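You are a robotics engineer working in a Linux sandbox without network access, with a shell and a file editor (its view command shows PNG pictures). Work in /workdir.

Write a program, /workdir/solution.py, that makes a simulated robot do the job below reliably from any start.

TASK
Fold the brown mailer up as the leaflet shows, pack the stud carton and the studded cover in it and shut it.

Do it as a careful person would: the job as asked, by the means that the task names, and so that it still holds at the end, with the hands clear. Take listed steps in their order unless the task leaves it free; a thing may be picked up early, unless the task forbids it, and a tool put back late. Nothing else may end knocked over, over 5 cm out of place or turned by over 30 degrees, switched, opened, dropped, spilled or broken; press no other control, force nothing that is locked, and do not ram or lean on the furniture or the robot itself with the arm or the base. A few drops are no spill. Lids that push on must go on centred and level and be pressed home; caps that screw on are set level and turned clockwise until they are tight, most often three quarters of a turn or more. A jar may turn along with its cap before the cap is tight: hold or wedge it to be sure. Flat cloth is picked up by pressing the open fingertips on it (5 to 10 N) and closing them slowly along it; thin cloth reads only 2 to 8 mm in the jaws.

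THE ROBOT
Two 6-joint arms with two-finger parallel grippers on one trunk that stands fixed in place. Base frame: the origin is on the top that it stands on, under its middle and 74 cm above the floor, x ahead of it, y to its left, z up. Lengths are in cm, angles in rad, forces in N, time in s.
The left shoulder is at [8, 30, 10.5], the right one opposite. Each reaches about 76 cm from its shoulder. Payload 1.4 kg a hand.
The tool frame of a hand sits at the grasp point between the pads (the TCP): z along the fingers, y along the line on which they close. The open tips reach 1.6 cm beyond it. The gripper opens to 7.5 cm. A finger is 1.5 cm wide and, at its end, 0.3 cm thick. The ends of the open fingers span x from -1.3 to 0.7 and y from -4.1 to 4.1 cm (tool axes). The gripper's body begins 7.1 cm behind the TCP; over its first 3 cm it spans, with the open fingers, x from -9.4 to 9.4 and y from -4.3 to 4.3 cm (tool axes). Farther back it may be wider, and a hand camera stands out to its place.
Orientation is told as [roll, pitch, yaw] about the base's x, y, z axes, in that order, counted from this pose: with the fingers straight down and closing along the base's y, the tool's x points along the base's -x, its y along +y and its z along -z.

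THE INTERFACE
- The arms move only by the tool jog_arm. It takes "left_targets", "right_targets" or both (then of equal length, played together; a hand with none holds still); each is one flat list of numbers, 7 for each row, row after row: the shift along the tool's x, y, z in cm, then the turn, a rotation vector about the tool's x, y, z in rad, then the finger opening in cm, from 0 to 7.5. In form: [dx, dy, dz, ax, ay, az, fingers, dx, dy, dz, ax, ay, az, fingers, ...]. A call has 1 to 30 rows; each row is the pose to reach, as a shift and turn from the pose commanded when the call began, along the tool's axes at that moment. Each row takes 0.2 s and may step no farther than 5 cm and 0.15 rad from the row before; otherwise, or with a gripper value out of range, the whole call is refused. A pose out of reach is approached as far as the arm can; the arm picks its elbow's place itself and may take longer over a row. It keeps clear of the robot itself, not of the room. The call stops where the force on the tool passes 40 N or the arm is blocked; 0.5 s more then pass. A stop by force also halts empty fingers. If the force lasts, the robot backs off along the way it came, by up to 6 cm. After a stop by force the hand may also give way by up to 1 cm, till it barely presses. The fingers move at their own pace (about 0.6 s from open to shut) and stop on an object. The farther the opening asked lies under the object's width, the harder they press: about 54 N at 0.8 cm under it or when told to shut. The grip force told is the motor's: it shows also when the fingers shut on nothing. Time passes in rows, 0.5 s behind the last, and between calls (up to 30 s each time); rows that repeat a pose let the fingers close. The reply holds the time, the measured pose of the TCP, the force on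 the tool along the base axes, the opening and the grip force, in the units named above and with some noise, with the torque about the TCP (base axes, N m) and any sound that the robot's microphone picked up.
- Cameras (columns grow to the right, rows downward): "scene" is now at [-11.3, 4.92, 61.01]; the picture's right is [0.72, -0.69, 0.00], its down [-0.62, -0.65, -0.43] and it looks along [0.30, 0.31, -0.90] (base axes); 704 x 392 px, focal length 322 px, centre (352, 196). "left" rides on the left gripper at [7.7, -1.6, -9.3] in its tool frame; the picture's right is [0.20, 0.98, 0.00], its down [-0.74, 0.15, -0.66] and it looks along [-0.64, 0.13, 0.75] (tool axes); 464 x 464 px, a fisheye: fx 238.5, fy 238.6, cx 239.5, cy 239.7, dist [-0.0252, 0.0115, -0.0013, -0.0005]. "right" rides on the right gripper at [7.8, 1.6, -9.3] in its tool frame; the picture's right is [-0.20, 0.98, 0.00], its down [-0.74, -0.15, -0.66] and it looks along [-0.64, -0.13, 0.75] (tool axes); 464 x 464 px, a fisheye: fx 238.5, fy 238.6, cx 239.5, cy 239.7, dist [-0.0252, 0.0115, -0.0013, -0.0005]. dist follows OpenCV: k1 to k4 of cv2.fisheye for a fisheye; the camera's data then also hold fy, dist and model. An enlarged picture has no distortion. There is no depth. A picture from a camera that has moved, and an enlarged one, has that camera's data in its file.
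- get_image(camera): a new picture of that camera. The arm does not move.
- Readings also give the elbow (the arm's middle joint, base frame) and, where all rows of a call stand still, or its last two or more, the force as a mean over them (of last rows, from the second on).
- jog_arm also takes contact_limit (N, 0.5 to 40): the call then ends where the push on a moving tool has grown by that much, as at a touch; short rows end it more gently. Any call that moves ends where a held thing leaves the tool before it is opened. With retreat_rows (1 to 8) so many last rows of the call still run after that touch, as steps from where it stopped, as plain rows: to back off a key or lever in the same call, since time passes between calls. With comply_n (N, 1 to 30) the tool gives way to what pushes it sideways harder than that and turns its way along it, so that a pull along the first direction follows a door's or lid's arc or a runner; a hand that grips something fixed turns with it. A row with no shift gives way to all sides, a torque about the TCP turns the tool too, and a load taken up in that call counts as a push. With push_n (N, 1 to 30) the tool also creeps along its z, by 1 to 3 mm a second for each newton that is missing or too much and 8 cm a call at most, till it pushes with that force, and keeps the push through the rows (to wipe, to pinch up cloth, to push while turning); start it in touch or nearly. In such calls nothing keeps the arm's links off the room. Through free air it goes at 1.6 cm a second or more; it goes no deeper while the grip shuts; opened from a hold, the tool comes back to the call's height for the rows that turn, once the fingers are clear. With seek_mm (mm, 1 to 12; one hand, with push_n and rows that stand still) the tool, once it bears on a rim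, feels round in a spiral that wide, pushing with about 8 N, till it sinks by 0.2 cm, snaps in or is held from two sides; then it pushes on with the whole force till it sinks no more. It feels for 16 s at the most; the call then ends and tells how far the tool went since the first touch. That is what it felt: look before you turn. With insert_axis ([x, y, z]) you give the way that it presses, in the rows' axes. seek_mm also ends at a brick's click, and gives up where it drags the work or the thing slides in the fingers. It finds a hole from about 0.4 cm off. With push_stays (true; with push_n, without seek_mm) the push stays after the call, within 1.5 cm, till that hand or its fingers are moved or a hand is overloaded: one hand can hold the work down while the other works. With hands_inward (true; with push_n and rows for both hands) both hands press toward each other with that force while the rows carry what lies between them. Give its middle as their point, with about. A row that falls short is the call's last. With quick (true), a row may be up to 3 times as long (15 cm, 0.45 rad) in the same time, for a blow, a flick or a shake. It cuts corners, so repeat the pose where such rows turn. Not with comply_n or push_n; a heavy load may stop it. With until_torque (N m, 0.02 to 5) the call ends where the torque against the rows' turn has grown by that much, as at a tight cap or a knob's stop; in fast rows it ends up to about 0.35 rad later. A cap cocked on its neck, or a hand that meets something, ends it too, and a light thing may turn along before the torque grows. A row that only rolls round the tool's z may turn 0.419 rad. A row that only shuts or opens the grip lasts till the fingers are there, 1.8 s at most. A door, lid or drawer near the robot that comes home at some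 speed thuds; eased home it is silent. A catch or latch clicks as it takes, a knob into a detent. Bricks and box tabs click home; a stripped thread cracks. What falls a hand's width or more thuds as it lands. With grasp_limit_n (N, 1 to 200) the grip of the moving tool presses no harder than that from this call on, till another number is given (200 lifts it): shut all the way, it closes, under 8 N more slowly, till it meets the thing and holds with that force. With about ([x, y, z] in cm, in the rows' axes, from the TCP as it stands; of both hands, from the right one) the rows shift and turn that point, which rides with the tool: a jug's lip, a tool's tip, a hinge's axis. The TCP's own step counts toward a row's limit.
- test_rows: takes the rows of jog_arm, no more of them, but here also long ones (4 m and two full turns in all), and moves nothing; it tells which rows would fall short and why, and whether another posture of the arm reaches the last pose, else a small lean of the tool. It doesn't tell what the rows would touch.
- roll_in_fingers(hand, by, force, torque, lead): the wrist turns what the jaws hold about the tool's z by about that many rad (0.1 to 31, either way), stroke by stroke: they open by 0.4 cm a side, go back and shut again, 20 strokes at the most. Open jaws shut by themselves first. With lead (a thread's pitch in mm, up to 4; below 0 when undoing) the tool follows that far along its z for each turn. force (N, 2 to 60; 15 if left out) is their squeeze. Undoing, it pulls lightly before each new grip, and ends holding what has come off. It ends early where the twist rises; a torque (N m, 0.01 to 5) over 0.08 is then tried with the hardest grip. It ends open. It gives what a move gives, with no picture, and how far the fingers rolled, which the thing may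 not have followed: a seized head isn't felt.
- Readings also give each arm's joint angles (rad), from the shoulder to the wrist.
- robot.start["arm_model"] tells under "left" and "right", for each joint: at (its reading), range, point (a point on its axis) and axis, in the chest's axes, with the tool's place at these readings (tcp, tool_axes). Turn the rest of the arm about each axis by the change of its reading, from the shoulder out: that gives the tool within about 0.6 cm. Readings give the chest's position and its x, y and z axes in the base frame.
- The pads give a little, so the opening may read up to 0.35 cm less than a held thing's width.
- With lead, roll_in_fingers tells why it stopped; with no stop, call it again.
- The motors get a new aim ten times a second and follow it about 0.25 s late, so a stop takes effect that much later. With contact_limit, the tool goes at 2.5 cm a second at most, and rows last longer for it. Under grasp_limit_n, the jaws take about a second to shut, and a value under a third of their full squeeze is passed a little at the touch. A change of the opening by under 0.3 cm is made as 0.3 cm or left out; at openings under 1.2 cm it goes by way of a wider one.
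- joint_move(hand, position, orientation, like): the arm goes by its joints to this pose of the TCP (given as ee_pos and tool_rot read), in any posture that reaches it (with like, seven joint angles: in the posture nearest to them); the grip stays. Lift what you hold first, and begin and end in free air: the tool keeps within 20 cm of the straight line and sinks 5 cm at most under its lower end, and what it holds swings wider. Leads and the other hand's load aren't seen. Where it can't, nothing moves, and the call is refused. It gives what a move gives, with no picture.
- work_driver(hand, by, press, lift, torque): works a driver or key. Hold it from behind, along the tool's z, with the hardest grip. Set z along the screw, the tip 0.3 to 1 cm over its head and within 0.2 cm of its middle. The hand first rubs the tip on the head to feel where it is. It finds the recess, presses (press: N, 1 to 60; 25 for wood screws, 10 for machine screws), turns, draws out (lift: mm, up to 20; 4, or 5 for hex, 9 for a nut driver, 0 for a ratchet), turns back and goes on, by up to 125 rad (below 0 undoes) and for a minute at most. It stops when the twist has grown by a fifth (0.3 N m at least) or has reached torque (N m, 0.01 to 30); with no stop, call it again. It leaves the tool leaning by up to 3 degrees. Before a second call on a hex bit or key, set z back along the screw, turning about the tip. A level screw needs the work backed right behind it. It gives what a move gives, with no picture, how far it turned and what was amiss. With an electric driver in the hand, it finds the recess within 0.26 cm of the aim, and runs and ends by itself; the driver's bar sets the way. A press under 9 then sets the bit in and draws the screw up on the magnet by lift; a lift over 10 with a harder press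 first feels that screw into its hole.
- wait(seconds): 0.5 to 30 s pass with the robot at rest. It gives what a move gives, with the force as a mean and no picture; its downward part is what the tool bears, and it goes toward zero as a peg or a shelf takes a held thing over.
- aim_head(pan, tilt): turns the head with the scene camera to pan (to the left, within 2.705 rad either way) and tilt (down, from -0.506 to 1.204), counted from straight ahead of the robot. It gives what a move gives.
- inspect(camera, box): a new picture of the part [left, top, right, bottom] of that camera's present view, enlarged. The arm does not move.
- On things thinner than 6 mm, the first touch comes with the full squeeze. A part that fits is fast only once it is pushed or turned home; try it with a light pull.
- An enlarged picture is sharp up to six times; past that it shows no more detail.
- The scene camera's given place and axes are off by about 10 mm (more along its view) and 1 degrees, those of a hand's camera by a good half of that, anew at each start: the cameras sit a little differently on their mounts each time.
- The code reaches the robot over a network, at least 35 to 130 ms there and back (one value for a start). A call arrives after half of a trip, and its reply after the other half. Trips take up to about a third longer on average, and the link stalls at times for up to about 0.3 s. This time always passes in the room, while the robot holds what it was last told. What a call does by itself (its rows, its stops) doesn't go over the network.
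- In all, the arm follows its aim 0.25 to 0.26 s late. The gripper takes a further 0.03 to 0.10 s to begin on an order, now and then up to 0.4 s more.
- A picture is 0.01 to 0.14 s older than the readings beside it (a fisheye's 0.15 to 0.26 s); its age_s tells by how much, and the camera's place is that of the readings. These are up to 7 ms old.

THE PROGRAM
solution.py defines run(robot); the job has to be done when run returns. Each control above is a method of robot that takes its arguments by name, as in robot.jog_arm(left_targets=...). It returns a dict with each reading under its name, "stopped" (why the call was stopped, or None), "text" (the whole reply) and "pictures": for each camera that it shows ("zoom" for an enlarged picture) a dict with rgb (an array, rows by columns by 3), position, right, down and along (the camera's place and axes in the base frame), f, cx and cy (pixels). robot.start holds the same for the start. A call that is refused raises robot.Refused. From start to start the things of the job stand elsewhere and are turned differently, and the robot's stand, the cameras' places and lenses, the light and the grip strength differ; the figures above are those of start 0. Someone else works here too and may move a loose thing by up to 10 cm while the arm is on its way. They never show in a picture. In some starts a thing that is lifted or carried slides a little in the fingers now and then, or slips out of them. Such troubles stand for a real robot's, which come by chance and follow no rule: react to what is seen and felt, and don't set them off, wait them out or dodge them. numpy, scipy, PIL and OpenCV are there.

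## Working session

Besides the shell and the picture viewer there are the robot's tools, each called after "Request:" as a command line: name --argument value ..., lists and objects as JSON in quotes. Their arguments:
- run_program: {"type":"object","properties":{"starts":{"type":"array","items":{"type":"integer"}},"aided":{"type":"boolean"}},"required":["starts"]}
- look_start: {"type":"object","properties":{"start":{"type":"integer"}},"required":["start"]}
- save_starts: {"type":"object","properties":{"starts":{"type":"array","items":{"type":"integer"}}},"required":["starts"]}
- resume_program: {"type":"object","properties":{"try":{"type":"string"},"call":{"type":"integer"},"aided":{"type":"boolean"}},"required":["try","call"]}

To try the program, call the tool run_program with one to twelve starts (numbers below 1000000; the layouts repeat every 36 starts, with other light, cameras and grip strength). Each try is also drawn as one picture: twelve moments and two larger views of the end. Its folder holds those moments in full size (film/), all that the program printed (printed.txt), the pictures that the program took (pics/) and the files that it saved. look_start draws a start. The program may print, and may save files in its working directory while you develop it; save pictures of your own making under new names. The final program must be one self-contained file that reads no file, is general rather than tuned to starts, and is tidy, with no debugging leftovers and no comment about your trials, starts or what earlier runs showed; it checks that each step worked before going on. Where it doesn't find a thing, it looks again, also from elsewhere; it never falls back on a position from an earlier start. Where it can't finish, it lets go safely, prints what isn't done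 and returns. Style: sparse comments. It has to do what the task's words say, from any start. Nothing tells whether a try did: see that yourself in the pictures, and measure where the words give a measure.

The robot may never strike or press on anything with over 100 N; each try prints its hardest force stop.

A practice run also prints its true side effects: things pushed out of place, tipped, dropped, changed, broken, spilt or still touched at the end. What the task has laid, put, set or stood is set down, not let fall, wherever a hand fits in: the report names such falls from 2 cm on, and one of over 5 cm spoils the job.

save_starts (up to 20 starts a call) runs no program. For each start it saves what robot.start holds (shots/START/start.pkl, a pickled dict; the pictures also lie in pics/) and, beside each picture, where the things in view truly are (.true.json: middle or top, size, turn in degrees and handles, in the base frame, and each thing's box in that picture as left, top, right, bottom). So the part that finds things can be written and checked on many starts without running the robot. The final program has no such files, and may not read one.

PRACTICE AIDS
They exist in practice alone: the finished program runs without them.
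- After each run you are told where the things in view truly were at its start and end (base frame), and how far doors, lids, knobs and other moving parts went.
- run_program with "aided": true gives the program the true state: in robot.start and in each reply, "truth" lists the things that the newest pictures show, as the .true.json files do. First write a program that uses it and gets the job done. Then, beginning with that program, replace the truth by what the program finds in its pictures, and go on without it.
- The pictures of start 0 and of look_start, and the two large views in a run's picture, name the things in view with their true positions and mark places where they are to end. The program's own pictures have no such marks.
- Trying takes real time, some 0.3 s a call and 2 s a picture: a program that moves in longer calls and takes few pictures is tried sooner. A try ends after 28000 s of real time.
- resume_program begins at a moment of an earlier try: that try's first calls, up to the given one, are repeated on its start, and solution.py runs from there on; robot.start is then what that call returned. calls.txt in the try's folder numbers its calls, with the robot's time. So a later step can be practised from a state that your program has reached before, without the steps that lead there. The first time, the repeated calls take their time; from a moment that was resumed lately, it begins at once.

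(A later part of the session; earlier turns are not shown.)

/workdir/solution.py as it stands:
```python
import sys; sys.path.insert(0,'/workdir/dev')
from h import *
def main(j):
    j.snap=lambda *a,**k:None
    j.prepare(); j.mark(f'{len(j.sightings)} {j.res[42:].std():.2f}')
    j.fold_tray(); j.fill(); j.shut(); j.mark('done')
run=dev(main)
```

```bash
cd /workdir && python dev/build.py && wc solution.py && sed -n 1,420p solution.py
```

```text
1561 lines
 1561  9671 78311 solution.py
"""Folds the roll-end mailer, packs the carton and the cover in it and shuts it."""
import re
from contextlib import suppress
from functools import partial

import cv2
import numpy as np
from scipy.optimize import least_squares
from scipy.spatial.distance import cdist
from scipy.spatial.transform import Rotation

UP = np.array([0.0, 0.0, 1.0])
DOWN = np.diag([-1.0, 1.0, -1.0])
TIP = np.array([0.15, 0.0, 1.6])  # fingertips in the tool frame; all poses below are of this point
JOINTS = [0, 1, 3, 4, 5, 6]
FRICTION_LAG = np.radians([0.25, 0.45, 0.6, 0.3, 0.45, 0.4])
OPEN = 7.5
MAST_BALLS = np.vstack([(0, 0, 2, 5.3), (0, 0, 7, 3.8), np.linspace((0, 0, 10, 2.5), (-10, 0, 55, 2.5), 16)])
FOOT_BALLS = np.array([(0, 0, 0, 4.0), (-3, 0, 0, 3.5), *((6, y, 1, 4) for y in (-37, -30, -23, 23, 30, 37))])
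TOUCH = 0.4  # cm a row while meeting something hard
FINGER_BALLS = [(-0.25, 0.15, -0.5, 0.5), (-0.8, 0.3, -1.7, 0.9), (-0.5, 0.6, -3.5, 1.0), (-2.5, 0.6, -3.5, 1.0),
                (-4.3, 0.8, -5.2, 1.2), (-0.9, 1.0, -5.2, 1.4), (-1, 1.6, -7.2, 1.8), (-4, 1.6, -7.2, 1.7),
                (-7, 1.4, -7.5, 1.5), (-9.3, 1.4, -7.8, 1.4)]
HAND_BALLS = np.array([*((x, y, -9.5, 1.7) for x in (-1, -4.6, -8.3) for y in (-2.9, 0, 2.9)), (-8.5, 0, -11.5, 1.8),
                       (-4.6, 0, -12, 3.1), (-4.6, 0, -15, 3.1), (0, -0.6, -13.8, 1), (2.5, -0.9, -13.5, 1),
                       (5, -1.3, -13.1, 1), (8.2, -1.7, -12.4, 2.1)])


class Failed(Exception):
    pass


class Lost(Failed):
    """What the hand should hold is not in it."""


def turn(vector):
    return Rotation.from_rotvec(vector).as_matrix()


def turn_of(matrix):
    return Rotation.from_matrix(matrix).as_rotvec()


def rx(deg):
    return turn([np.radians(deg), 0, 0])


def ry(deg):
    return turn([0, np.radians(deg), 0])


def rz(deg):
    return turn([0, 0, np.radians(deg)])


def sin(deg):
    return np.sin(np.radians(deg))


def cos(deg):
    return np.cos(np.radians(deg))


def bearing(v):
    return np.degrees(np.arctan2(v[1], v[0]))


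def wrap(deg, period=360):
    return (deg + period / 2) % period - period / 2


def norm(v):
    return np.linalg.norm(v, axis=-1)


def unit(v):
    v = np.asarray(v, float)
    return v / (norm(v)[..., None] + 1e-12)


def vec(*values):
    return np.array(values, float)


def between(key, table):
    """Interpolates a table of rows of numbers."""
    return [np.interp(key, list(table), column) for column in zip(*table.values())]


def apart_from(balls, others):
    """The least gap between two sets of spheres, given as rows of x, y, z and radius."""
    return (cdist(balls[:, :3], others[:, :3]) - others[:, 3] - balls[:, 3:]).min()


def foot_gaps(points):
    """How far each point lies from the arms' feet."""
    return norm(np.maximum(np.abs(np.c_[points[:, 0] - 6, np.abs(points[:, 1]) - 30, points[:, 2]]) - (3.7, 10, 5.3), 0))


def body_gap(balls):
    """How far an arm stays from the head's mast, and its hand from its upper arm and both arms' feet."""
    hand, upper_arm = balls[:36], balls[36:43]
    return min(apart_from(balls, MAST_BALLS), apart_from(hand, upper_arm) - 0.5, (foot_gaps(hand) - hand[:, 3]).min() - 1.2)


class Arm:
    """Kinematics of one arm. `fit` holds joint offsets, base error and camera mount error."""

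    PRIOR = np.r_[0.01, 0.01, 0.015, [0.035] * 3, 0.7, 0.7, 0.3, [0.012] * 3, [0.5] * 3, [0.008] * 3]

    def __init__(self, name, start):
        model, chest = start["arm_model"][name], np.array(start["chest position"])
        self.name = name
        self.side = 1 if name == "left" else -1
        self.zero = np.array(model["at"])[JOINTS]
        self.limits = np.array(model["range"])[JOINTS].T + [[0.02], [-0.02]]
        self.easy = np.clip(self.limits, [-1.3, -0.6, 0.8, -1.3, 0.5, -2], [1.3, 1.3, 2.8, 1.5, 2.6, 2])
        self.points = np.array(model["point"])[JOINTS] + chest
        self.axes = unit(np.array(model["axis"])[JOINTS])
        self.R0 = turn(turn_of(np.array(model["tool_axes"]).T))
        self.p0 = np.array(model["tcp"]) + chest + self.R0 @ TIP
        self.base = self.points[0] * [1, 1, 0]
        self.fit = np.zeros(18)
        self.opening = OPEN
        self.sync(start)

    def angles(self, reply):
        return np.array(reply[self.name + "_joint angles"])[JOINTS]

    def reading(self, reply):
        R = Rotation.from_euler("xyz", reply[self.name + "_tool_rot"]).as_matrix() @ DOWN
        return np.array(reply[self.name + "_ee_pos"]) + R @ TIP, R

    def sync(self, reply):
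        self.q = self.angles(reply)
        self.lead = np.zeros(6)
        self.commanded = self.reading(reply)

    def settle(self, reply):
        """Takes up the drift that stopped calls leave between the commands and the arm, at rest in free air."""
        self.q = self.q + 0.8 * (self.angles(reply) - self.q)
        self.commanded = self.chain(self.q + self.lead)[:2]

    def chain(self, q):
        R, t, points, axes = np.eye(3), np.zeros(3), [], []
        for point, axis, step in zip(self.points, self.axes, turn(self.axes * (q - self.zero)[:, None])):
            points.append(R @ point + t)
            axes.append(R @ axis)
            R = R @ step
            t = points[-1] - R @ point
        return R @ self.p0 + t, R @ self.R0, np.array(points), np.array(axes)

    def pose(self, q=None):
        p, R, _, _ = self.chain((self.q if q is None else q) + self.fit[:6])
        lean = turn(self.fit[9:12])
        return lean @ (p - self.base) + self.base + self.fit[6:9], lean @ R

    def balls(self, q=None, opening=None):
        """The arm's shape as spheres: rows of x, y, z and radius."""
        p, R, (_, shoulder, elbow, wrist, _, roll), axes = self.chain((self.q if q is None else q) + self.fit[:6])
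        knee = elbow + 0.06 * (wrist - elbow) + 0.22 * np.cross(wrist - elbow, axes[2])
        hub = roll + 3.7 * self.side * axes[5]
        half = (self.opening if opening is None else opening) / 2
        fingers = [(x, side * (y + half), z, r) for x, y, z, r in FINGER_BALLS for side in (1, -1)]
        hand = np.vstack([fingers, HAND_BALLS * [1, self.side, 1, 1]])
        hand[:, :3] = p + hand[:, :3] @ R.T
        links = [(shoulder, elbow, 3.8, 7), (elbow - 1.5 * axes[2], knee - axes[2], 4.2, 2),
                 (elbow + 1.5 * axes[2], knee + axes[2], 4.2, 2), (knee, wrist, 3.9, 8), (wrist, hub, 3.9, 3),
                 (hub, hub + 8 * self.side * axes[4], 3.7, 4)]
        balls = np.vstack([hand] + [np.linspace([*a, r], [*b, r], count) for a, b, r, count in links])
        return balls + [*self.fit[6:9], 0]

    def solve(self, p, R, q=None):
        """Joint readings at which the fingertips truly have this pose, and the miss in cm."""
        lean = turn(self.fit[9:12]).T
        p, R = lean @ (p - self.base - self.fit[6:9]) + self.base, lean @ R
        if q is None:
            q = vec(-self.side * np.radians(bearing(p - self.base)), 0.4, 1.5, 1.0, 1.57, 0)
        for _ in range(40):
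            at, At, points, axes = self.chain(q + self.fit[:6])
            miss = np.r_[p - at, 20 * turn_of(R @ At.T)]
            if norm(miss) < 0.01:
                break
            J = np.vstack([np.cross(axes, at - points).T, 20 * axes.T])
            step = J.T @ np.linalg.solve(J @ J.T + np.eye(6), miss)
            q = np.clip(q + step * min(1, 0.5 / np.abs(step).max()), *self.limits)
        return q, norm(miss)

    def line(self, q, goal, count):
        """Joint rows along the straight line from q to the goal pose."""
        p, R = self.pose(q)
        swing, rows = turn_of(R.T @ goal[1]), []
        for f in np.arange(1, count + 1) / count:
            q, miss = self.solve(p + f * (goal[0] - p), R @ turn(f * swing), q)
            if miss > 1.5:
                raise Failed(f"the {self.name} arm cannot reach {np.round(goal[0], 1)}")
            rows.append(q)
        return rows

    def targets(self, rows):
        """jog_arm numbers for these rows; each joint is led by what friction makes it lag."""
        p0, R0 = self.commanded
        numbers = []
        for q, opening in rows:
            self.lead = np.clip(self.lead + 2 * (q - self.q), -FRICTION_LAG, FRICTION_LAG)
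            self.q, self.opening = q, float(np.clip(opening, 0, OPEN))
            self.commanded = p, R = self.chain(q + self.lead)[:2]
            numbers += [*(R0.T @ (p - R @ TIP - p0) + TIP), *turn_of(R0.T @ R), self.opening]
        return [round(float(x), 5) for x in numbers]


class Rig:
    """Both arms and the cameras, in one calibrated frame."""

    HEAD_PRIOR = np.r_[1.5, 0.7, 0.7, [0.015] * 3]

    def __init__(self, robot):
        self.robot = robot
        self.last = robot.start
        self.left, self.right = self.arms = Arm("left", robot.start), Arm("right", robot.start)
        self.head_fit = np.zeros(6)
        self.gaze = self.overview = None
        self.clicks = 0

    def call(self, control, **arguments):
        reply = getattr(self.robot, control)(**arguments)
        self.last = {**self.last, **reply, "pictures": None}
        self.clicks += str(reply.get("heard")).count("click")
        return reply

    def other(self, arm):
        return self.right if arm is self.left else self.left

    def where(self, arm):
        return arm.pose(arm.angles(self.last))

    def gap(self, arm):
        return self.last[arm.name + "_opening"]

    def play(self, rows, hold=0, loaded=False, **options):
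        """Plays {arm: [(joints, opening), ...]}. It goes on after card that shifts in the jaws or a slight shortfall."""
        total, shortfalls = max(len(r) for r in rows.values()) + hold, 0
        rows = {arm: r + r[-1:] * (total - len(r)) for arm, r in rows.items()}
        while any(rows.values()):
            targets = {arm.name + "_targets": arm.targets(r[:30]) for arm, r in rows.items()}
            reply = self.call("jog_arm", **targets, **options)
            slip = re.search(r"row (\d+).*left the tool", reply["stopped"] or "")
            short = re.search(r"out of reach.*\(row (\d+):.*short by ([\d.]+) cm and ([\d.]+) rad", reply["text"])
            if not (reply["stopped"] or "out of reach" in reply["text"]):
                rows = {arm: r[30:] for arm, r in rows.items()}
                continue
            for arm in rows:
                arm.sync(self.last)
            if slip and loaded:
                raise Lost("it slipped out")
            shortfalls += not slip
            if not (slip or short and float(short[2]) < 1.2 and float(short[3]) < 0.15 and shortfalls < 12):
                raise Failed(f"a move ended early ({reply['stopped'] or 'out of reach'})")
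            rows = {arm: r[int(slip[1]) - 1 if slip else int(short[1]):] for arm, r in rows.items()}
            for arm, r in rows.items():
                r[:1] = [(x, opening) for q, opening in r[:1] for x in self.joint_rows(arm, arm.q, q)]

    def go(self, ways, step=1.5, hold=0, **options):
        """Moves {arm: [(place, axes, opening[, step]), ...]} on straight lines, the arms in step."""
        rows = {arm: [(arm.q, arm.opening)] for arm in ways}
        for i in range(max(len(way) for way in ways.values())):
            goals = {arm: way[min(i, len(way) - 1)] for arm, way in ways.items()}
            count = 1
            for arm, goal in goals.items():
                p, R = arm.pose(rows[arm][-1][0])
                pace = (*goal, step)[3]
                count = max(count, norm(goal[0] - p) / pace, abs(goal[2] - rows[arm][-1][1]) / (2 * pace),
                            norm(turn_of(R.T @ goal[1])) / min(0.1, 0.1 * pace))
            count = int(np.ceil(count - 0.01))
            for arm, goal in goals.items():
                q, opening = rows[arm][-1]
                rows[arm] += zip(arm.line(q, goal, count), np.linspace(opening, goal[2], count + 1)[1:])
        self.play({arm: r[1:] for arm, r in rows.items()}, hold, **options)

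    def trace(self, arm, way, most, lead=0.0, **options):
        """Follows poses against a spring, leading each by what the soft arm fell short. Returns the last shortfall."""
        for p, *rest in way:
            self.go({arm: [(p + lead, *rest)]}, **options)
            short = p - self.where(arm)[0]
            lead = np.clip(lead + 0.8 * short, -most, most)
        return short

    def room(self, balls, others):
        """How far an arm stays from other spheres, the robot's body, the table and the leaflet."""
        ground = np.minimum(balls[:, 2], balls[:, 0] + 4 + 0.3 * balls[:, 2]) - balls[:, 3]
        return min(apart_from(balls, others), body_gap(balls), ground.min())

    def joint_rows(self, arm, a, b):
        poses = [arm.pose(q) for q in np.linspace(a, b, 7)]
        count = max(max(norm(p - P) / 3.5, norm(turn_of(r.T @ R)) / 0.11) for (p, r), (P, R) in zip(poses, poses[1:]))
        return list(np.linspace(a, b, int(6 * count) + 2)[1:])

    def route(self, arm, goal, opening):
        """Joint rows to the goal through free air, by way of other postures if need be."""
        others = np.vstack([self.other(arm).balls() + [0, 0, 0, 1], self.obstacles()])

        def room(q):
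            return min(self.room(arm.balls(q, width), others) for width in {opening, arm.opening})

        ends = [(q, room(q) - 0.3) for q in (arm.q, goal)]

        def free(a, b):
            count = int(np.abs(b - a).max() / 0.05) + 2
            postures = np.linspace(a, b, count)[np.argsort(np.arange(count) * 0.618 % 1)[::-1]]
            return all(room(q) > min(2, *(r + 3 * np.abs(q - end).max() for end, r in ends)) for q in postures)

        way, random = [arm.q, goal], np.random.default_rng(0)
        for spread in np.linspace(0.1, 0.9, 1500):
            if all(free(a, b) for a, b in zip(way, way[1:])):
                return [(q, opening) for a, b in zip(way, way[1:]) for q in self.joint_rows(arm, a, b)]
            shares = np.sort(random.uniform(0, 1, (1 + (spread > 0.25), 1)), 0)
            detour = random.normal(0, spread, 6) + random.normal(0, spread / 3, (len(shares), 6))
            way = [arm.q, *np.clip(arm.q + shares * (goal - arm.q) + detour, *arm.easy), goal]
        raise Failed(f"no free way was found for the {arm.name} arm")

    def swing(self, goals):
        """Moves {arm: (place, axes, opening)} through free air, one arm after the other."""
        for arm, (p, R, opening, *_) in goals.items():
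            q, miss = arm.solve(p, R)
            if miss > 1.5:
                raise Failed(f"the {arm.name} arm cannot reach {np.round(p, 1)}")
            if np.abs(q - arm.q).max() > 0.04 or opening != arm.opening:
                self.play({arm: self.route(arm, q, opening)}, hold=1)
                arm.settle(self.last)

    def shifted(self, arm, by, opening=None):
        p, R = arm.pose()
        return p + by, R, arm.opening if opening is None else opening

    def raised(self, arm, z, opening=None):
        return self.shifted(arm, (z - arm.pose()[0][2]) * UP, opening)

    def aim(self, point):
        """Turns the head to a point and returns its new view."""
        offset = point - vec(-10, 0, 61)
        tilt = np.arctan2(-offset[2], norm(offset[:2]))
        self.call("aim_head", pan=float(np.radians(bearing(offset))), tilt=float(min(tilt, 1.2)))
        self.gaze, self.overview = point, self.picture()
        return self.overview

    def picture(self, camera="scene", box=None):
        if box is None:
            data = self.call("get_image", camera=camera)["pictures"][camera]
        else:
            data = self.call("inspect", camera=camera, box=[int(b) for b in box])["pictures"]["zoom"]
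        view = View(data, camera, self.last)
        view.p, view.R = self.camera_pose(view)
        return view

    def close_up(self, point, half):
        """An enlarged picture by the head camera of what lies within `half` cm of a point."""
        view = self.overview
        pixel, size = view.project(point), view.f[0] * half / ((point - view.p) @ view.R[:, 2])
        return self.picture(box=np.clip([pixel - size, pixel + size], 0, view.rgb.shape[1::-1]).ravel())

    def camera_pose(self, view):
        p, R = view.told
        if view.camera == "scene":
            pan, tilt = np.degrees(view.reply["head pan, tilt"])
            head = rz(pan) @ ry(tilt)
            return p + head @ self.head_fit[:3], turn(head @ self.head_fit[3:]) @ R
        arm = getattr(self, view.camera)
        read_p, read_R = arm.reading(view.reply)
        true_p, true_R = arm.pose(arm.angles(view.reply))
        return (true_p + true_R @ (read_R.T @ (p - read_p) + arm.fit[12:15]),
                true_R @ turn(arm.fit[15:]) @ read_R.T @ R)


THICK = 0.3


def blank_panels():
    """Name: parent, a point and the direction of its crease, and its outline on the flat blank.

    X runs from the floor's middle toward the lid, Y to the left. Paired panels are named (kind, side).
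    """
    def both(*points):
        return [*points, *((x, -y) for x, y in points[::-1])]

    ear = [(12.05, 10.5), (11.8, 13.74), (10.46, 16.24), (6.88, 16.24), (6.48, 15.85), (6.48, 10.5)]
    panels = {
        "floor": (None, (0, 0), (0, 1), both((-6.15, 10.83), (6.15, 10.83))),
        "front": ("floor", (-6.15, 0), (0, 1), both((-12.28, 10.5), (-6.15, 10.5))),
        "back": ("floor", (6.15, 0), (0, -1), both((6.15, 10.5), (12.24, 10.5))),
        "lid": ("back", (12.24, 0), (0, -1), both((12.24, 9.7), (24.26, 9.7))),
        "flap": ("lid", (24.26, 0), (0, -1), both((24.26, 9.22), (27.5, 9.22), (28.6, 8.93), (29.4, 8.12), (29.7, 7)))}
    for side in (1, -1):
        for kind, parent, y, outline in [
                ("front ear", "front", 10.5, [(-x, y) for x, y in ear]),
                ("back ear", "back", 10.5, ear),
                ("outer", "floor", 10.83, [(-6.24, 10.83), (-6.24, 16.94), (6.24, 16.94), (6.24, 10.83)]),
                ("top", ("outer", side), 16.94, [(-5.9, 16.94), (-5.9, 17.6), (5.9, 17.6), (5.9, 16.94)]),
                ("inner", ("top", side), 17.6, [(-5.88, 17.6), (-5.67, 23.5), (5.67, 23.5), (5.88, 17.6)]),
                ("wing", "lid", 9.7, [(12.6, 9.7), (12.75, 10.67), (13.35, 11.8), (14.25, 12.7), (15.9, 13.85),
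                                      (17.65, 14.85), (21.8, 14.85), (23.62, 9.7)])]:
            panels[kind, side] = parent, (0, side * y), (side, 0), [(x, side * y) for x, y in outline]
    return panels


PANELS = blank_panels()


def placed(points, place):
    """Points of a thing's own frame in the base frame; place is x, y and yaw in degrees."""
    return np.asarray(points, float) @ rz(place[2]).T + vec(place[0], place[1], 0)


def lifted(points, z=0.0):
    return np.c_[points, np.full(len(points), z)]


def panel_frames(place, folds):
    """For each panel the turn and shift that carry it from the flat blank to where it is."""
    frames = {None: (rz(place[2]), vec(place[0], place[1], 0))}
```

```bash
cd /workdir && sed -n 420,900p solution.py
```

```text
    frames = {None: (rz(place[2]), vec(place[0], place[1], 0))}
    turns = turn([np.radians(folds.get(name, 0)) * vec(*axis, 0) for name, (_, _, axis, _) in PANELS.items()])
    for (name, (parent, point, _, _)), step in zip(PANELS.items(), turns):
        (R, t), point = frames[parent], vec(*point, THICK / 2)
        frames[name] = R @ step, t + R @ (point - step @ point)
    return frames


def panel_points(outline, spacing=1.4):
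    """Points that cover a convex outline."""
    outline = np.array(outline)
    rim = np.vstack([np.linspace(a, b, int(norm(b - a) / spacing) + 1, endpoint=False)
                     for a, b in zip(outline, np.roll(outline, -1, 0))])
    return lifted(np.vstack([rim + share * (rim.mean(0) - rim) for share in (0, 0.35, 0.7)]), THICK / 2)


PANEL_POINTS = {name: panel_points(panel[3]) for name, panel in PANELS.items()}


class View:
    """A picture with its camera; the columns of R are right, down and along."""

    def __init__(self, data, camera, reply):
        self.camera, self.reply = camera, reply
        self.rgb = np.asarray(data["rgb"])
        self.told = np.array(data["position"]), turn(turn_of(np.c_[data["right"], data["down"], data["along"]]))
        self.p, self.R = self.told
        self.f = vec(data["f"], data.get("fy", data["f"]))
        self.centre = vec(data["cx"], data["cy"])
        self.dist = np.array(data["dist"]) if data.get("model") == "fisheye" else None
        colour = self.rgb.astype(np.float32) + 4
        self.light = colour.mean(2)
        warmth = np.log(colour[..., 0] / colour[..., 2])
        grey = (self.light > 70) & (self.light < 245) & (np.abs(warmth) < 0.25)
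        self.warmth = warmth - (np.median(warmth[grey]) if grey.sum() > 500 else 0)
        self.card = np.clip(self.warmth / 0.4, 0, 1) * np.clip((self.light - 40) / 60, 0, 1)

    def project(self, points, nudge=np.zeros(6)):
        local = (points - self.p - nudge[:3]) @ turn(nudge[3:]) @ self.R
        if self.dist is None:
            scale = 1 / np.maximum(local[..., 2], 1e-3)
        else:
            radius = norm(local[..., :2])
            angle = np.arctan2(radius, local[..., 2])
            scale = angle * np.polyval(np.r_[self.dist[::-1], 1], angle ** 2) / np.maximum(radius, 1e-9)
        return self.centre + self.f * local[..., :2] * scale[..., None]

    def sees(self, pixels, margin=1):
        return np.all((pixels > margin) & (pixels < np.array(self.rgb.shape[1::-1]) - margin), -1)

    def clear_of(self, balls):
        """The pixels that show neither these spheres nor what stands behind the robot."""
        columns, rows = np.meshgrid(*map(np.arange, self.rgb.shape[1::-1]))
        rays = np.dstack([(np.dstack([columns, rows]) - self.centre) / self.f, np.ones(rows.shape)]) @ self.R.T
        clear = np.float32(self.p[0] - rays[..., 0] * self.p[2] / rays[..., 2] > -6)
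        for ball, pixel in zip(balls, self.project(balls[:, :3])):
            offset = ball[:3] - self.p
            size = self.f[0] * (ball[3] + 0.7) * norm(offset) / max(offset @ self.R[:, 2], 10) ** 2
            cv2.circle(clear, np.int32(np.clip(pixel, -9999, 9999)), int(size), 0, -1)
        return clear


def sample(image, pixels):
    grid = np.clip(pixels - 0.5, -9, 9999).astype(np.float32)
    return cv2.remap(image, grid[..., 0], grid[..., 1], cv2.INTER_LINEAR)


# Half of the blank's outline: X from the floor's middle toward the lid, Y sideways.
OUTLINE = np.array([
    (-12.28, 1.05), (-12.28, 10.52), (-12.05, 10.52), (-11.8, 13.74), (-10.46, 16.24), (-6.88, 16.24),
    (-6.48, 15.85), (-6.24, 16.0), (-6.24, 16.94), (-5.9, 16.94), (-5.67, 23.5), (-4.5, 23.5), (-4.3, 23.8),
    (-2.3, 23.8), (-2.1, 23.5), (2.1, 23.5), (2.3, 23.8), (4.3, 23.8), (4.5, 23.5), (5.67, 23.5), (5.9, 16.94),
    (6.24, 16.94), (6.24, 16.0), (6.48, 15.85), (6.88, 16.24), (10.46, 16.24), (11.8, 13.74), (12.0, 10.7),
    (12.4, 10.6), (12.75, 10.67), (13.35, 11.8), (14.25, 12.7), (15.9, 13.85), (17.65, 14.85), (21.8, 14.85),
    (23.62, 9.7), (24.26, 9.7), (24.4, 9.22), (27.5, 9.22), (28.6, 8.93), (29.4, 8.12), (29.7, 7.0), (29.7, 0)])
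BLANK = np.vstack([OUTLINE, OUTLINE[::-1] * [1, -1]])


def rim_points(polygon, spacing=0.6):
    """Points along the longer sides of a clockwise polygon, with their outward normals."""
    points, normals = [], []
    for a, b in zip(polygon, polygon[1:]):
        count, along = int(norm(b - a) / spacing), unit(b - a)
        points += [a + (b - a) * (i + 0.5) / count for i in range(count)]
        normals += [(-along[1], along[0])] * count
    return np.array(points), np.array(normals)


def find_blank(views):
    """Rough place of the flat blank by matching its shape in a plan view, and the match's quality."""
    xs, ys = np.arange(-40, 90.0), np.arange(-95, 95.0)
    ground = np.dstack([*np.meshgrid(xs, ys), np.full((len(ys), len(xs)), THICK)])
    votes = np.zeros(ground.shape[:2], np.float32)
    for view in views:
        pixels = view.project(ground)
        votes += (sample(view.light, pixels) > 70) * np.sign(sample(view.card, pixels) - 0.5)
    votes = np.clip(votes, -0.5, 1)
    best = 0, 0, None
    for yaw in range(0, 360, 3):
        shape = np.zeros((71, 71), np.uint8)
        corners = placed(lifted(BLANK), (35, 35, yaw))[:, :2]
        cv2.fillPoly(shape, [np.int32(corners * 16)], 1, shift=4)
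        pattern = 2 * np.float32(shape) - cv2.dilate(shape, np.ones((7, 7), np.uint8))
        _, score, _, (i, j) = cv2.minMaxLoc(cv2.matchTemplate(votes, pattern / int(shape.sum()), cv2.TM_CCORR))
        if score > best[0]:
            visible = (votes[j:j + 71, i:i + 71][shape > 0] != 0).mean()
            best = score, score / max(visible, 0.6), vec(xs[i + 35], ys[j + 35], yaw)
    return best[1:]


def card_edges(view, points, normals, nudge, reach):
    """Where the card ends in the picture, searched across each given piece of its edge."""
    pixels = view.project(points, nudge)
    along = unit(view.project(points + 0.05 * np.cross(normals, UP), nudge) - pixels)
    across = along[:, ::-1] * [1, -1]
    across *= np.sign(((view.project(points + 0.05 * normals, nudge) - pixels) * across).sum(1))[:, None]
    steps = np.arange(-reach - 3, reach + 3.01, 0.5)
    lines = pixels[:, None] + steps[:, None] * across[:, None]
    drop = cv2.filter2D(sample(view.card, lines), -1, np.float32([[1, 1, 1, 1, 0, -1, -1, -1, -1]]) / 4)[:, 6:-6]
    steps = steps[6:-6]
    score = drop * (sample(view.light, lines)[:, 12:] > 65) * (1 - 0.3 * np.abs(steps) / reach)
    rows, i = np.arange(len(points)), score.argmax(1)
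    good = (score[rows, i] > 0.45) & (i > 0) & (i < len(steps) - 1)
    i = np.clip(i, 1, len(steps) - 2)
    a, b, c = drop[rows, i - 1], drop[rows, i], drop[rows, i + 1]
    offset = steps[i] + 0.5 * np.clip(0.5 * (a - c) / np.minimum(a - 2 * b + c, -1e-6), -1, 1)
    return pixels + offset[:, None] * across, across, good


def sight_blank(view, place, reaches=(30, 20, 10, 5, 3, 3)):
    """The camera's pose in the flat blank's frame, with a weight matrix; None if it shows too little."""
    points, normals = rim_points(BLANK)
    points, normals = placed(lifted(points, THICK), place), lifted(normals) @ rz(place[2]).T
    points[:, 2] -= 0.6 * THICK * (((view.p - points) * normals).sum(1) > 0)
    nudge = np.zeros(6)
    for reach in reaches:
        found, across, good = card_edges(view, points, normals, nudge, reach)
        if good.sum() < 60:
            return None

        def misses(x):
            return np.r_[((view.project(points[good], x) - found[good]) * across[good]).sum(1),
                         x * np.repeat([0.1, 1], 3) * reach]

        fit = least_squares(misses, nudge, loss="cauchy", f_scale=max(0.5, reach / 6))
        nudge = fit.x
    if np.median(np.abs(fit.fun)) > 0.5:
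        return None
    back = rz(-place[2])
    spread = np.linalg.inv(fit.jac.T @ fit.jac) + np.diag(np.repeat([0.04, 0.0015], 3) ** 2)
    weight = np.linalg.inv(np.linalg.cholesky(spread)) @ np.kron(np.eye(2), back.T)
    return back @ (view.p + nudge[:3] - vec(*place[:2], 0)), back @ turn(nudge[3:]) @ view.R, weight


def silhouette(view, place, folds):
    """The pixels that the box covers in a view."""
    image, frames = np.zeros(view.light.shape, np.uint8), panel_frames(place, folds)
    for name, (*_, outline) in PANELS.items():
        R, t = frames[name]
        pixels = view.project(np.vstack([lifted(outline), lifted(outline, THICK)]) @ R.T + t) - 0.5
        cv2.fillConvexPoly(image, cv2.convexHull(np.int32(16 * pixels)), 1, shift=4)
    return np.float32(image)


def card_area(view):
    seen = np.uint8(cv2.blur(view.warmth, (3, 3)) > 0.28)
    return cv2.drawContours(seen, cv2.findContours(seen, cv2.RETR_EXTERNAL, cv2.CHAIN_APPROX_SIMPLE)[0], -1, 1, -1)


def fit_box(view, clear, place, folds, loose):
    """Fits the box's place and its loose creases {name: spread in degrees} to the card in the clear pixels.

    Returns the share of the box's area that stays unexplained, the place and the folds.
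    """
    scale, firmness = np.r_[1, 1, 3, [4] * len(loose)], np.r_[0.02, 0.02, 0.02, 4 / vec(*loose.values())]

    def state(x):
        x = x * scale
        return place + x[:3], {**folds, **{name: folds.get(name, 0) + turned for name, turned in zip(loose, x[3:])}}

    def misses(x, blur):
        image = (silhouette(view, *state(x)) - seen) * clear
        return cv2.GaussianBlur(cv2.resize(image, None, fx=0.25, fy=0.25, interpolation=cv2.INTER_AREA), (0, 0), blur).ravel()

    seen, x = card_area(view), np.zeros(len(scale))
    for blur in np.repeat([8, 4, 2, 1], 4):
        miss = misses(x, blur)
        J = np.array([misses(x + step, blur) - misses(x - step, blur) for step in 0.1 * blur * np.eye(len(x))]) / (0.2 * blur)
        x -= np.clip(np.linalg.solve(J @ J.T + np.diag(firmness ** 2 + 0.5), J @ miss + firmness ** 2 * x), -3, 3)
    return np.abs(misses(x, 1)).mean() / silhouette(view, *state(x)).mean(), *state(x)


THINGS = {"carton": vec(8.5, 5.0, 2.0), "cover": vec(7.8, 5.4, 1.7)}


def footprint(name, place):
    """Points all over a thing's top."""
    return placed(THINGS[name] * [(x, y, 1) for x in np.linspace(-0.5, 0.5, 5) for y in (-0.5, 0, 0.5)], place)


def thing_pattern(name, yaw, cell):
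    """Plan of a thing's marks (the carton's blue rim, the cover's studs) and of the area that counts."""
    ticks = cell * np.arange(-int(5.2 / cell), int(5.2 / cell) + 1)
    spots = np.dstack(np.meshgrid(ticks, ticks)) @ rz(yaw)[:2, :2]

    def patch(middle, half):
        return np.float32(np.clip(0.5 + (half - np.abs(spots - middle)).min(2) / (cell + 0.15), 0, 1))

    if name == "carton":
        return 1 - patch(0, (3.78, 2.05)), patch(0, (4.25, 2.5)).round()
    shade = -0.4 * patch(0, (3.9, 2.7))
    for x, y in [(0, 1.25), (2.5, -1.25), (-2.5, -1.25)]:
        shade += patch((x, y), 0.92) + 0.5 * (patch((x, -y), 0.97) - patch((x, -y), 0.8))
    return stud_marks(shade, cell), patch(0, (4.15, 2.95)).round()


def stud_marks(shade, cell):
    """Small dark patches and the run of edges, which both outlast shadows."""
    dark = cv2.morphologyEx(shade, cv2.MORPH_TOPHAT, np.ones((int(1.4 / cell) * 2 + 1,) * 2))
    slope = np.dot(np.dstack(np.gradient(cv2.GaussianBlur(shade, (0, 0), 0.08 / cell), cell)), [1, 1j]) ** 2
    edges = slope / (np.abs(slope) + 0.1)
    return cv2.GaussianBlur(np.float32(np.dstack([np.clip(2 * dark, 0, 1), edges.real, edges.imag])), (0, 0), 0.15 / cell)


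def find_thing(view, name, middle, reach):
    """The best match for a thing within `reach` (x, y) of `middle`: its quality and place."""
    blue = np.clip(-view.warmth, 0, 0.8) * np.clip(view.rgb[..., 2] / np.float32(50), 0, 1)
    place, turns = vec(*middle[:2], 0), np.arange(0, 180 if name == "carton" else 360, 8)
    for cell in (0.3, 0.08):
        xs, ys = (np.arange(m - r - 5.2, m + r + 5.2, cell) for m, r in zip(place, reach))
        pixels = view.project(np.dstack([*np.meshgrid(xs, ys), np.full((len(ys), len(xs)), THINGS[name][2])]))
        plan = sample(blue, pixels) if name == "carton" else stud_marks(sample(-np.log(view.light), pixels), cell)
        grain = np.random.default_rng(0).normal(0, 0.06, plan.shape)  # keeps faint texture from matching
        grain[~view.sees(pixels)] *= 10
        plan, score = np.float32(plan + grain), 0
        for yaw in place[2] + turns:
            pattern, area = thing_pattern(name, yaw, cell)
            _, best, _, (i, j) = cv2.minMaxLoc(cv2.matchTemplate(plan, pattern, cv2.TM_CCOEFF_NORMED, mask=area))
            if best > score:
                score, place = best, vec(xs[i + len(area) // 2], ys[j + len(area) // 2], yaw)
        reach, turns = (0.6, 0.6), np.arange(-7, 8)
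    return score, place
WORK_PLACE = vec(25.5, -2.5, 0)
FRONT_PLACE = vec(25, -2, -8)
SIDE_PLACE = vec(27, -7, -8)
LID_PLACE = vec(28, -6, 6)
SHUT_PLACE = vec(24.5, -4.5, 19)
WORK_WIDTH = 25  # the box is folded to the right of this y
BERTHS = {"carton": -3.9, "cover": 3.9}  # y in the box
SEARCH = [(0, 0, yaw) for yaw in (0, 40, -40, 80, -80)] + [(x, y, 0) for x in (-8, 8) for y in (-8, 8)]
LEANS = (-30, -15, 0, 15, 27, 38)
PACKING_LEAN = 36  # keeps the hand off the upright lid


def upright(heading, lean=0.0, toward=0.0):
    """Fingers down with the camera looking along `heading`, the wrist leaning `lean` degrees `toward` a bearing."""
    return turn(np.radians(lean) * vec(-sin(toward), cos(toward), 0)) @ rz(heading) @ DOWN


def over(place, lean, z, opening=OPEN, step=1.5):
    """The pose that grips a thing lying at this place across its width, raised by z."""
    return vec(*place[:2], z), upright(place[2], lean, place[2] + 180), opening, step


def hand_hull(p, R):
    corners = [(x, y * side, z) for x, y, z in [(0, 4.1, 0), (-4.8, 4.3, -4.2), (-9.5, 4.3, -6.8), (9.3, 3.6, -9.9)]
               for side in (1, -1)]
    return p + np.array(corners) @ R.T


def apart(a, b):
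    """How far two places of the box differ, in cm at its ends."""
    return max(norm((a - b)[:2]), abs(wrap(a[2] - b[2])) / 4)


FRONT_GRIP = vec(-6.15, 6.5, 3.4), upright(-90, 25, 90)
SIDE_GRIP = vec(-2.1, 10.5, 4.1), upright(0, 47, 180)


class Job(Rig):
    def __init__(self, robot):
        super().__init__(robot)
        self.places = []     # where the flat blank has lain
        self.sightings = []  # (view, index into places, camera pose on the blank)
        self.box = None
        self.folds = {}      # crease angles by panel
        self.grips = {}      # where each hand holds the box
        self.locked = set()  # the hands on whose side the wall is locked
        self.old_clicks = {}  # clicks heard before each hand began to roll its wall
        self.things = {}     # places of what is to be packed
        self.thwarted = []   # grips on things that the arm could not carry through
        self.doubted = None  # the place at which a hand camera last missed a thing
        self.unfinished = "laying the flat mailer ready"
        self.table = None    # x of its far edge, y of its left edge

    def obstacles(self):
        balls = [np.zeros((1, 4))] + [lifted(placed([(-2, 0, 0), (2, 0, 0)], at), 3.3) for at in self.things.values()]
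        if self.box is not None:
            frames = panel_frames(self.box, self.folds)
            balls += [lifted(points @ frames[name][0].T + frames[name][1], 0.2) for name, points in PANEL_POINTS.items()]
        return np.vstack(balls)

    def rest_pose(self, arm):
        return vec(26, 46 * arm.side, 13), upright(20 * arm.side), OPEN

    def note_blank(self, view):
        sighting = sight_blank(view, self.places[-1])
        if sighting:
            self.sightings.append((view, len(self.places) - 1, sighting))
        return sighting is not None

    def calibrate(self):
        """Fits the arms, the cameras and the blank's places to all sightings of the flat blank."""
        prior = np.r_[Arm.PRIOR, Arm.PRIOR, self.HEAD_PRIOR]

        def misses(x):
            self.left.fit, self.right.fit, self.head_fit = np.split(x[:42] * prior, [18, 36])
            self.places = list(x[42:].reshape(-1, 3).copy())
            out = [x[:42]]
            for view, index, (p, R, weight) in self.sightings:
                place = self.places[index]
                at, At = self.camera_pose(view)
                back = rz(-place[2])
                out.append(weight @ np.r_[back @ (at - vec(*place[:2], 0)) - p, turn_of(back @ At @ R.T)])
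            return np.concatenate(out)

        guess = np.r_[np.r_[self.left.fit, self.right.fit, self.head_fit] / prior, np.ravel(self.places)]
        misses(least_squares(misses, guess, loss="soft_l1", f_scale=2, ftol=1e-3, max_nfev=12).x)
        self.box = self.places[-1]

    def locate_blank(self):
        """Finds the flat blank with the head camera, near its last place first."""
        spots = [vec(20, 25, 0), vec(20, -25, 0), vec(30, 0, 0), vec(15, 55, 0), vec(15, -55, 0)]
        if self.box is not None:
            spots.insert(0, placed((6, 0, 0), self.box))
        views = []
        for spot in spots:
            views.append(self.aim(spot))
            score, place = find_blank(views)
            if score > 0.8:
                self.places.append(place)
                if sum(self.note_blank(view) for view in views):
                    return self.calibrate()
                self.places.pop()
        raise Failed("the flat mailer was not found")

    def rest(self, *arms):
        self.swing({arm: self.rest_pose(arm) for arm in arms or self.arms})

    def survey(self, arm, count):
        """Looks at the flat blank with a hand camera from varied postures."""
        random, middle = np.random.default_rng(len(self.sightings)), placed((4, 0, 0), self.box)
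        for _ in range(3000):
            p = middle + random.uniform([-12, -30, 7], [16, 30, 14])
            R = upright(bearing(middle - p) + random.uniform(-50, 50), random.uniform(0, 55), random.uniform(0, 360))
            eye, sight = p + R @ [7.5, 0, -11], R @ [-0.64, 0, 0.77]
            if unit(middle - eye) @ sight < cos(30) or not 15 < norm(p - arm.base) < 42:
                continue
            q, miss = arm.solve(p, R)
            if miss > 0.05 or not 0.5 < np.abs(q - arm.q).max() < 1.8:
                continue
            swept = np.vstack([hand_hull(*arm.pose(x)) for x in np.linspace(arm.q, q, 8)])
            if swept[:, 2].min() < 4.5 or swept[:, 0].min() < 9 or norm((swept - arm.base)[:, :2]).min() < 10:
                continue
            self.swing({arm: (p, R, OPEN)})
            self.call("wait", seconds=0.5)
            self.note_blank(self.picture(arm.name))
            count -= 1
            if not count:
                break
        self.rest(arm)

    def look(self, *guesses):
        """Follows the box with the head camera. Each guess holds creases as they may be now, the likeliest first."""
        def fit(guess, offset):
            folds = {**self.folds, **guess}
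            loose = {name: 6 for name in ("front", "back", "lid", "flap") if name in folds} | dict.fromkeys(guess, 40)
            misfit, *state = fit_box(view, clear, self.box + offset, folds, loose)
            return misfit * (1.5 if any(offset) else 1) + 0.003 * guesses.index(guess), *state

        middle = placed((4, 0, 2), self.box)
        if norm(middle - self.gaze) > 12:
            self.aim(middle)
        view = self.close_up(middle, 34)
        clear = view.clear_of(np.vstack([self.left.balls(), self.right.balls(), FOOT_BALLS]))
        fits, guesses = [], guesses or [{}]
        for offset in SEARCH:
            fits += [fit(guess, offset) for guess in guesses]
            misfit, place, folds = min(fits, key=lambda result: result[0])
            if misfit < 0.1:
                break
        if misfit > 0.6:
            raise Failed("the mailer is out of sight")
        self.box, self.folds = vec(*place[:2], wrap(place[2])), folds
        for arm in self.grips:
            self.note_grip(arm)
        return misfit

    def note_grip(self, arm, press=0.0):
        (p, R), mirror = arm.pose(), np.diag([1.0, arm.side, 1.0])
        back = mirror @ rz(-self.box[2])
        self.grips[arm] = back @ (p - vec(*self.box[:2], press)), back @ R @ mirror

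    def unmoved(self):
        """Looks whether the box still lies where it was."""
        before = self.box, self.folds
        self.look()
        if apart(self.box, before[0]) > 1.1:
            return False
        self.box, self.folds = before
        return True

    def measure(self, count):
        """Calibrates both arms on the flat blank."""
        self.locate_blank()
        kept = len(self.sightings)
        for arm in self.arms:
            self.survey(arm, count)
        if not self.unmoved():
            del self.sightings[kept:]
            raise Lost("the mailer was moved")
        self.calibrate()

    def clearance(self, points):
        """How far each point lies beside all that is on the table."""
        balls = self.obstacles()
        return (cdist(np.array(points)[:, :2], balls[:, :2]) - balls[:, 3]).min(1)

    def feel_edge(self, axis, near, far, lanes):
        """Finds where the table ends along x or y, by light taps in the freest of the lanes."""
        def spot(value, lane):
            return vec(value, lane, 0) if axis == 0 else vec(lane, value, 0)

        lane = max(lanes, key=lambda lane: self.clearance([spot(v, lane) for v in np.linspace(near + 2, far, 9)]).min())
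        arm = self.left if spot(near, lane)[1] > 0 else self.right

        def at(value, z, step=1.5):
            heading = bearing(spot(value, lane) - arm.base)
            return spot(value, lane) + z * UP, upright(heading, 25 if axis == 0 else -15, heading + 180), 0, step

        self.swing({arm: at((near + far) / 2, 5)})
        while far - near > 1:
            value = (near + far) / 2
            if self.clearance([spot(value, lane)])[0] < 1:
                near = value
                continue
            self.go({arm: [at(value, 4), at(value, 1.3), at(value, -1.2, TOUCH)]})
            near, far = (near, value) if self.where(arm)[0][2] < -0.7 else (value, far)
            self.go({arm: [at(value, 4)]})
        self.rest(arm)
        return near - 0.5

    def feel_table(self, reach):
        """Finds the far edge, and the left one unless a thing that lies at y = reach shows it to be far off."""
        near = max(30, reach + 2.5)
        self.table = vec(self.feel_edge(0, 32, 54, range(-32, 33, 4)),
                         near if near > 42 else self.feel_edge(1, near, 44, range(22, 31, 2)))

    def drag(self, touches, goal):
        """Slides the blank to a place, pressing lightly on it at {arm: point of the blank}."""
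        def at(arm, place, by, step=1.5):
            p = placed(touches[arm], place)
            out = p - arm.base
            return p + by, upright(0.7 * bearing(out), np.interp(norm(out), (11, 19), (35, 0)), bearing(out)), 0, step

        self.swing({arm: at(arm, self.box, 5 * UP) for arm in touches})
        self.go({arm: [at(arm, self.box, 1.3 * UP), at(arm, self.box, -0.7 * UP, TOUCH)] for arm in touches})
        lead = {arm: (self.where(arm)[0][2] - 0.85) * UP for arm in touches}
        count = int(norm((goal - self.box) * [1, 1, 0.26]) / 4) + 2
        for place in [*np.linspace(self.box, goal, count)[1:], goal]:
            self.go({arm: [at(arm, place, lead[arm])] for arm in touches})
            for arm in touches:  # friction makes the soft arms trail
                short = placed(touches[arm], place) - self.where(arm)[0]
                lead[arm] = np.clip(lead[arm] + 0.8 * short * [1, 1, 0], -4, 4)
        self.go({arm: [at(arm, goal, 0.3 * lead[arm]), at(arm, goal, 5 * UP)] for arm in touches})
        self.box = 0.25 * self.box + 0.75 * goal
        self.rest(*touches)
        self.look()

    def square_blank(self, goal):
        """Brings the blank to a place between the arms, lid away. Strokes overshoot by what the fingers bend."""
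```

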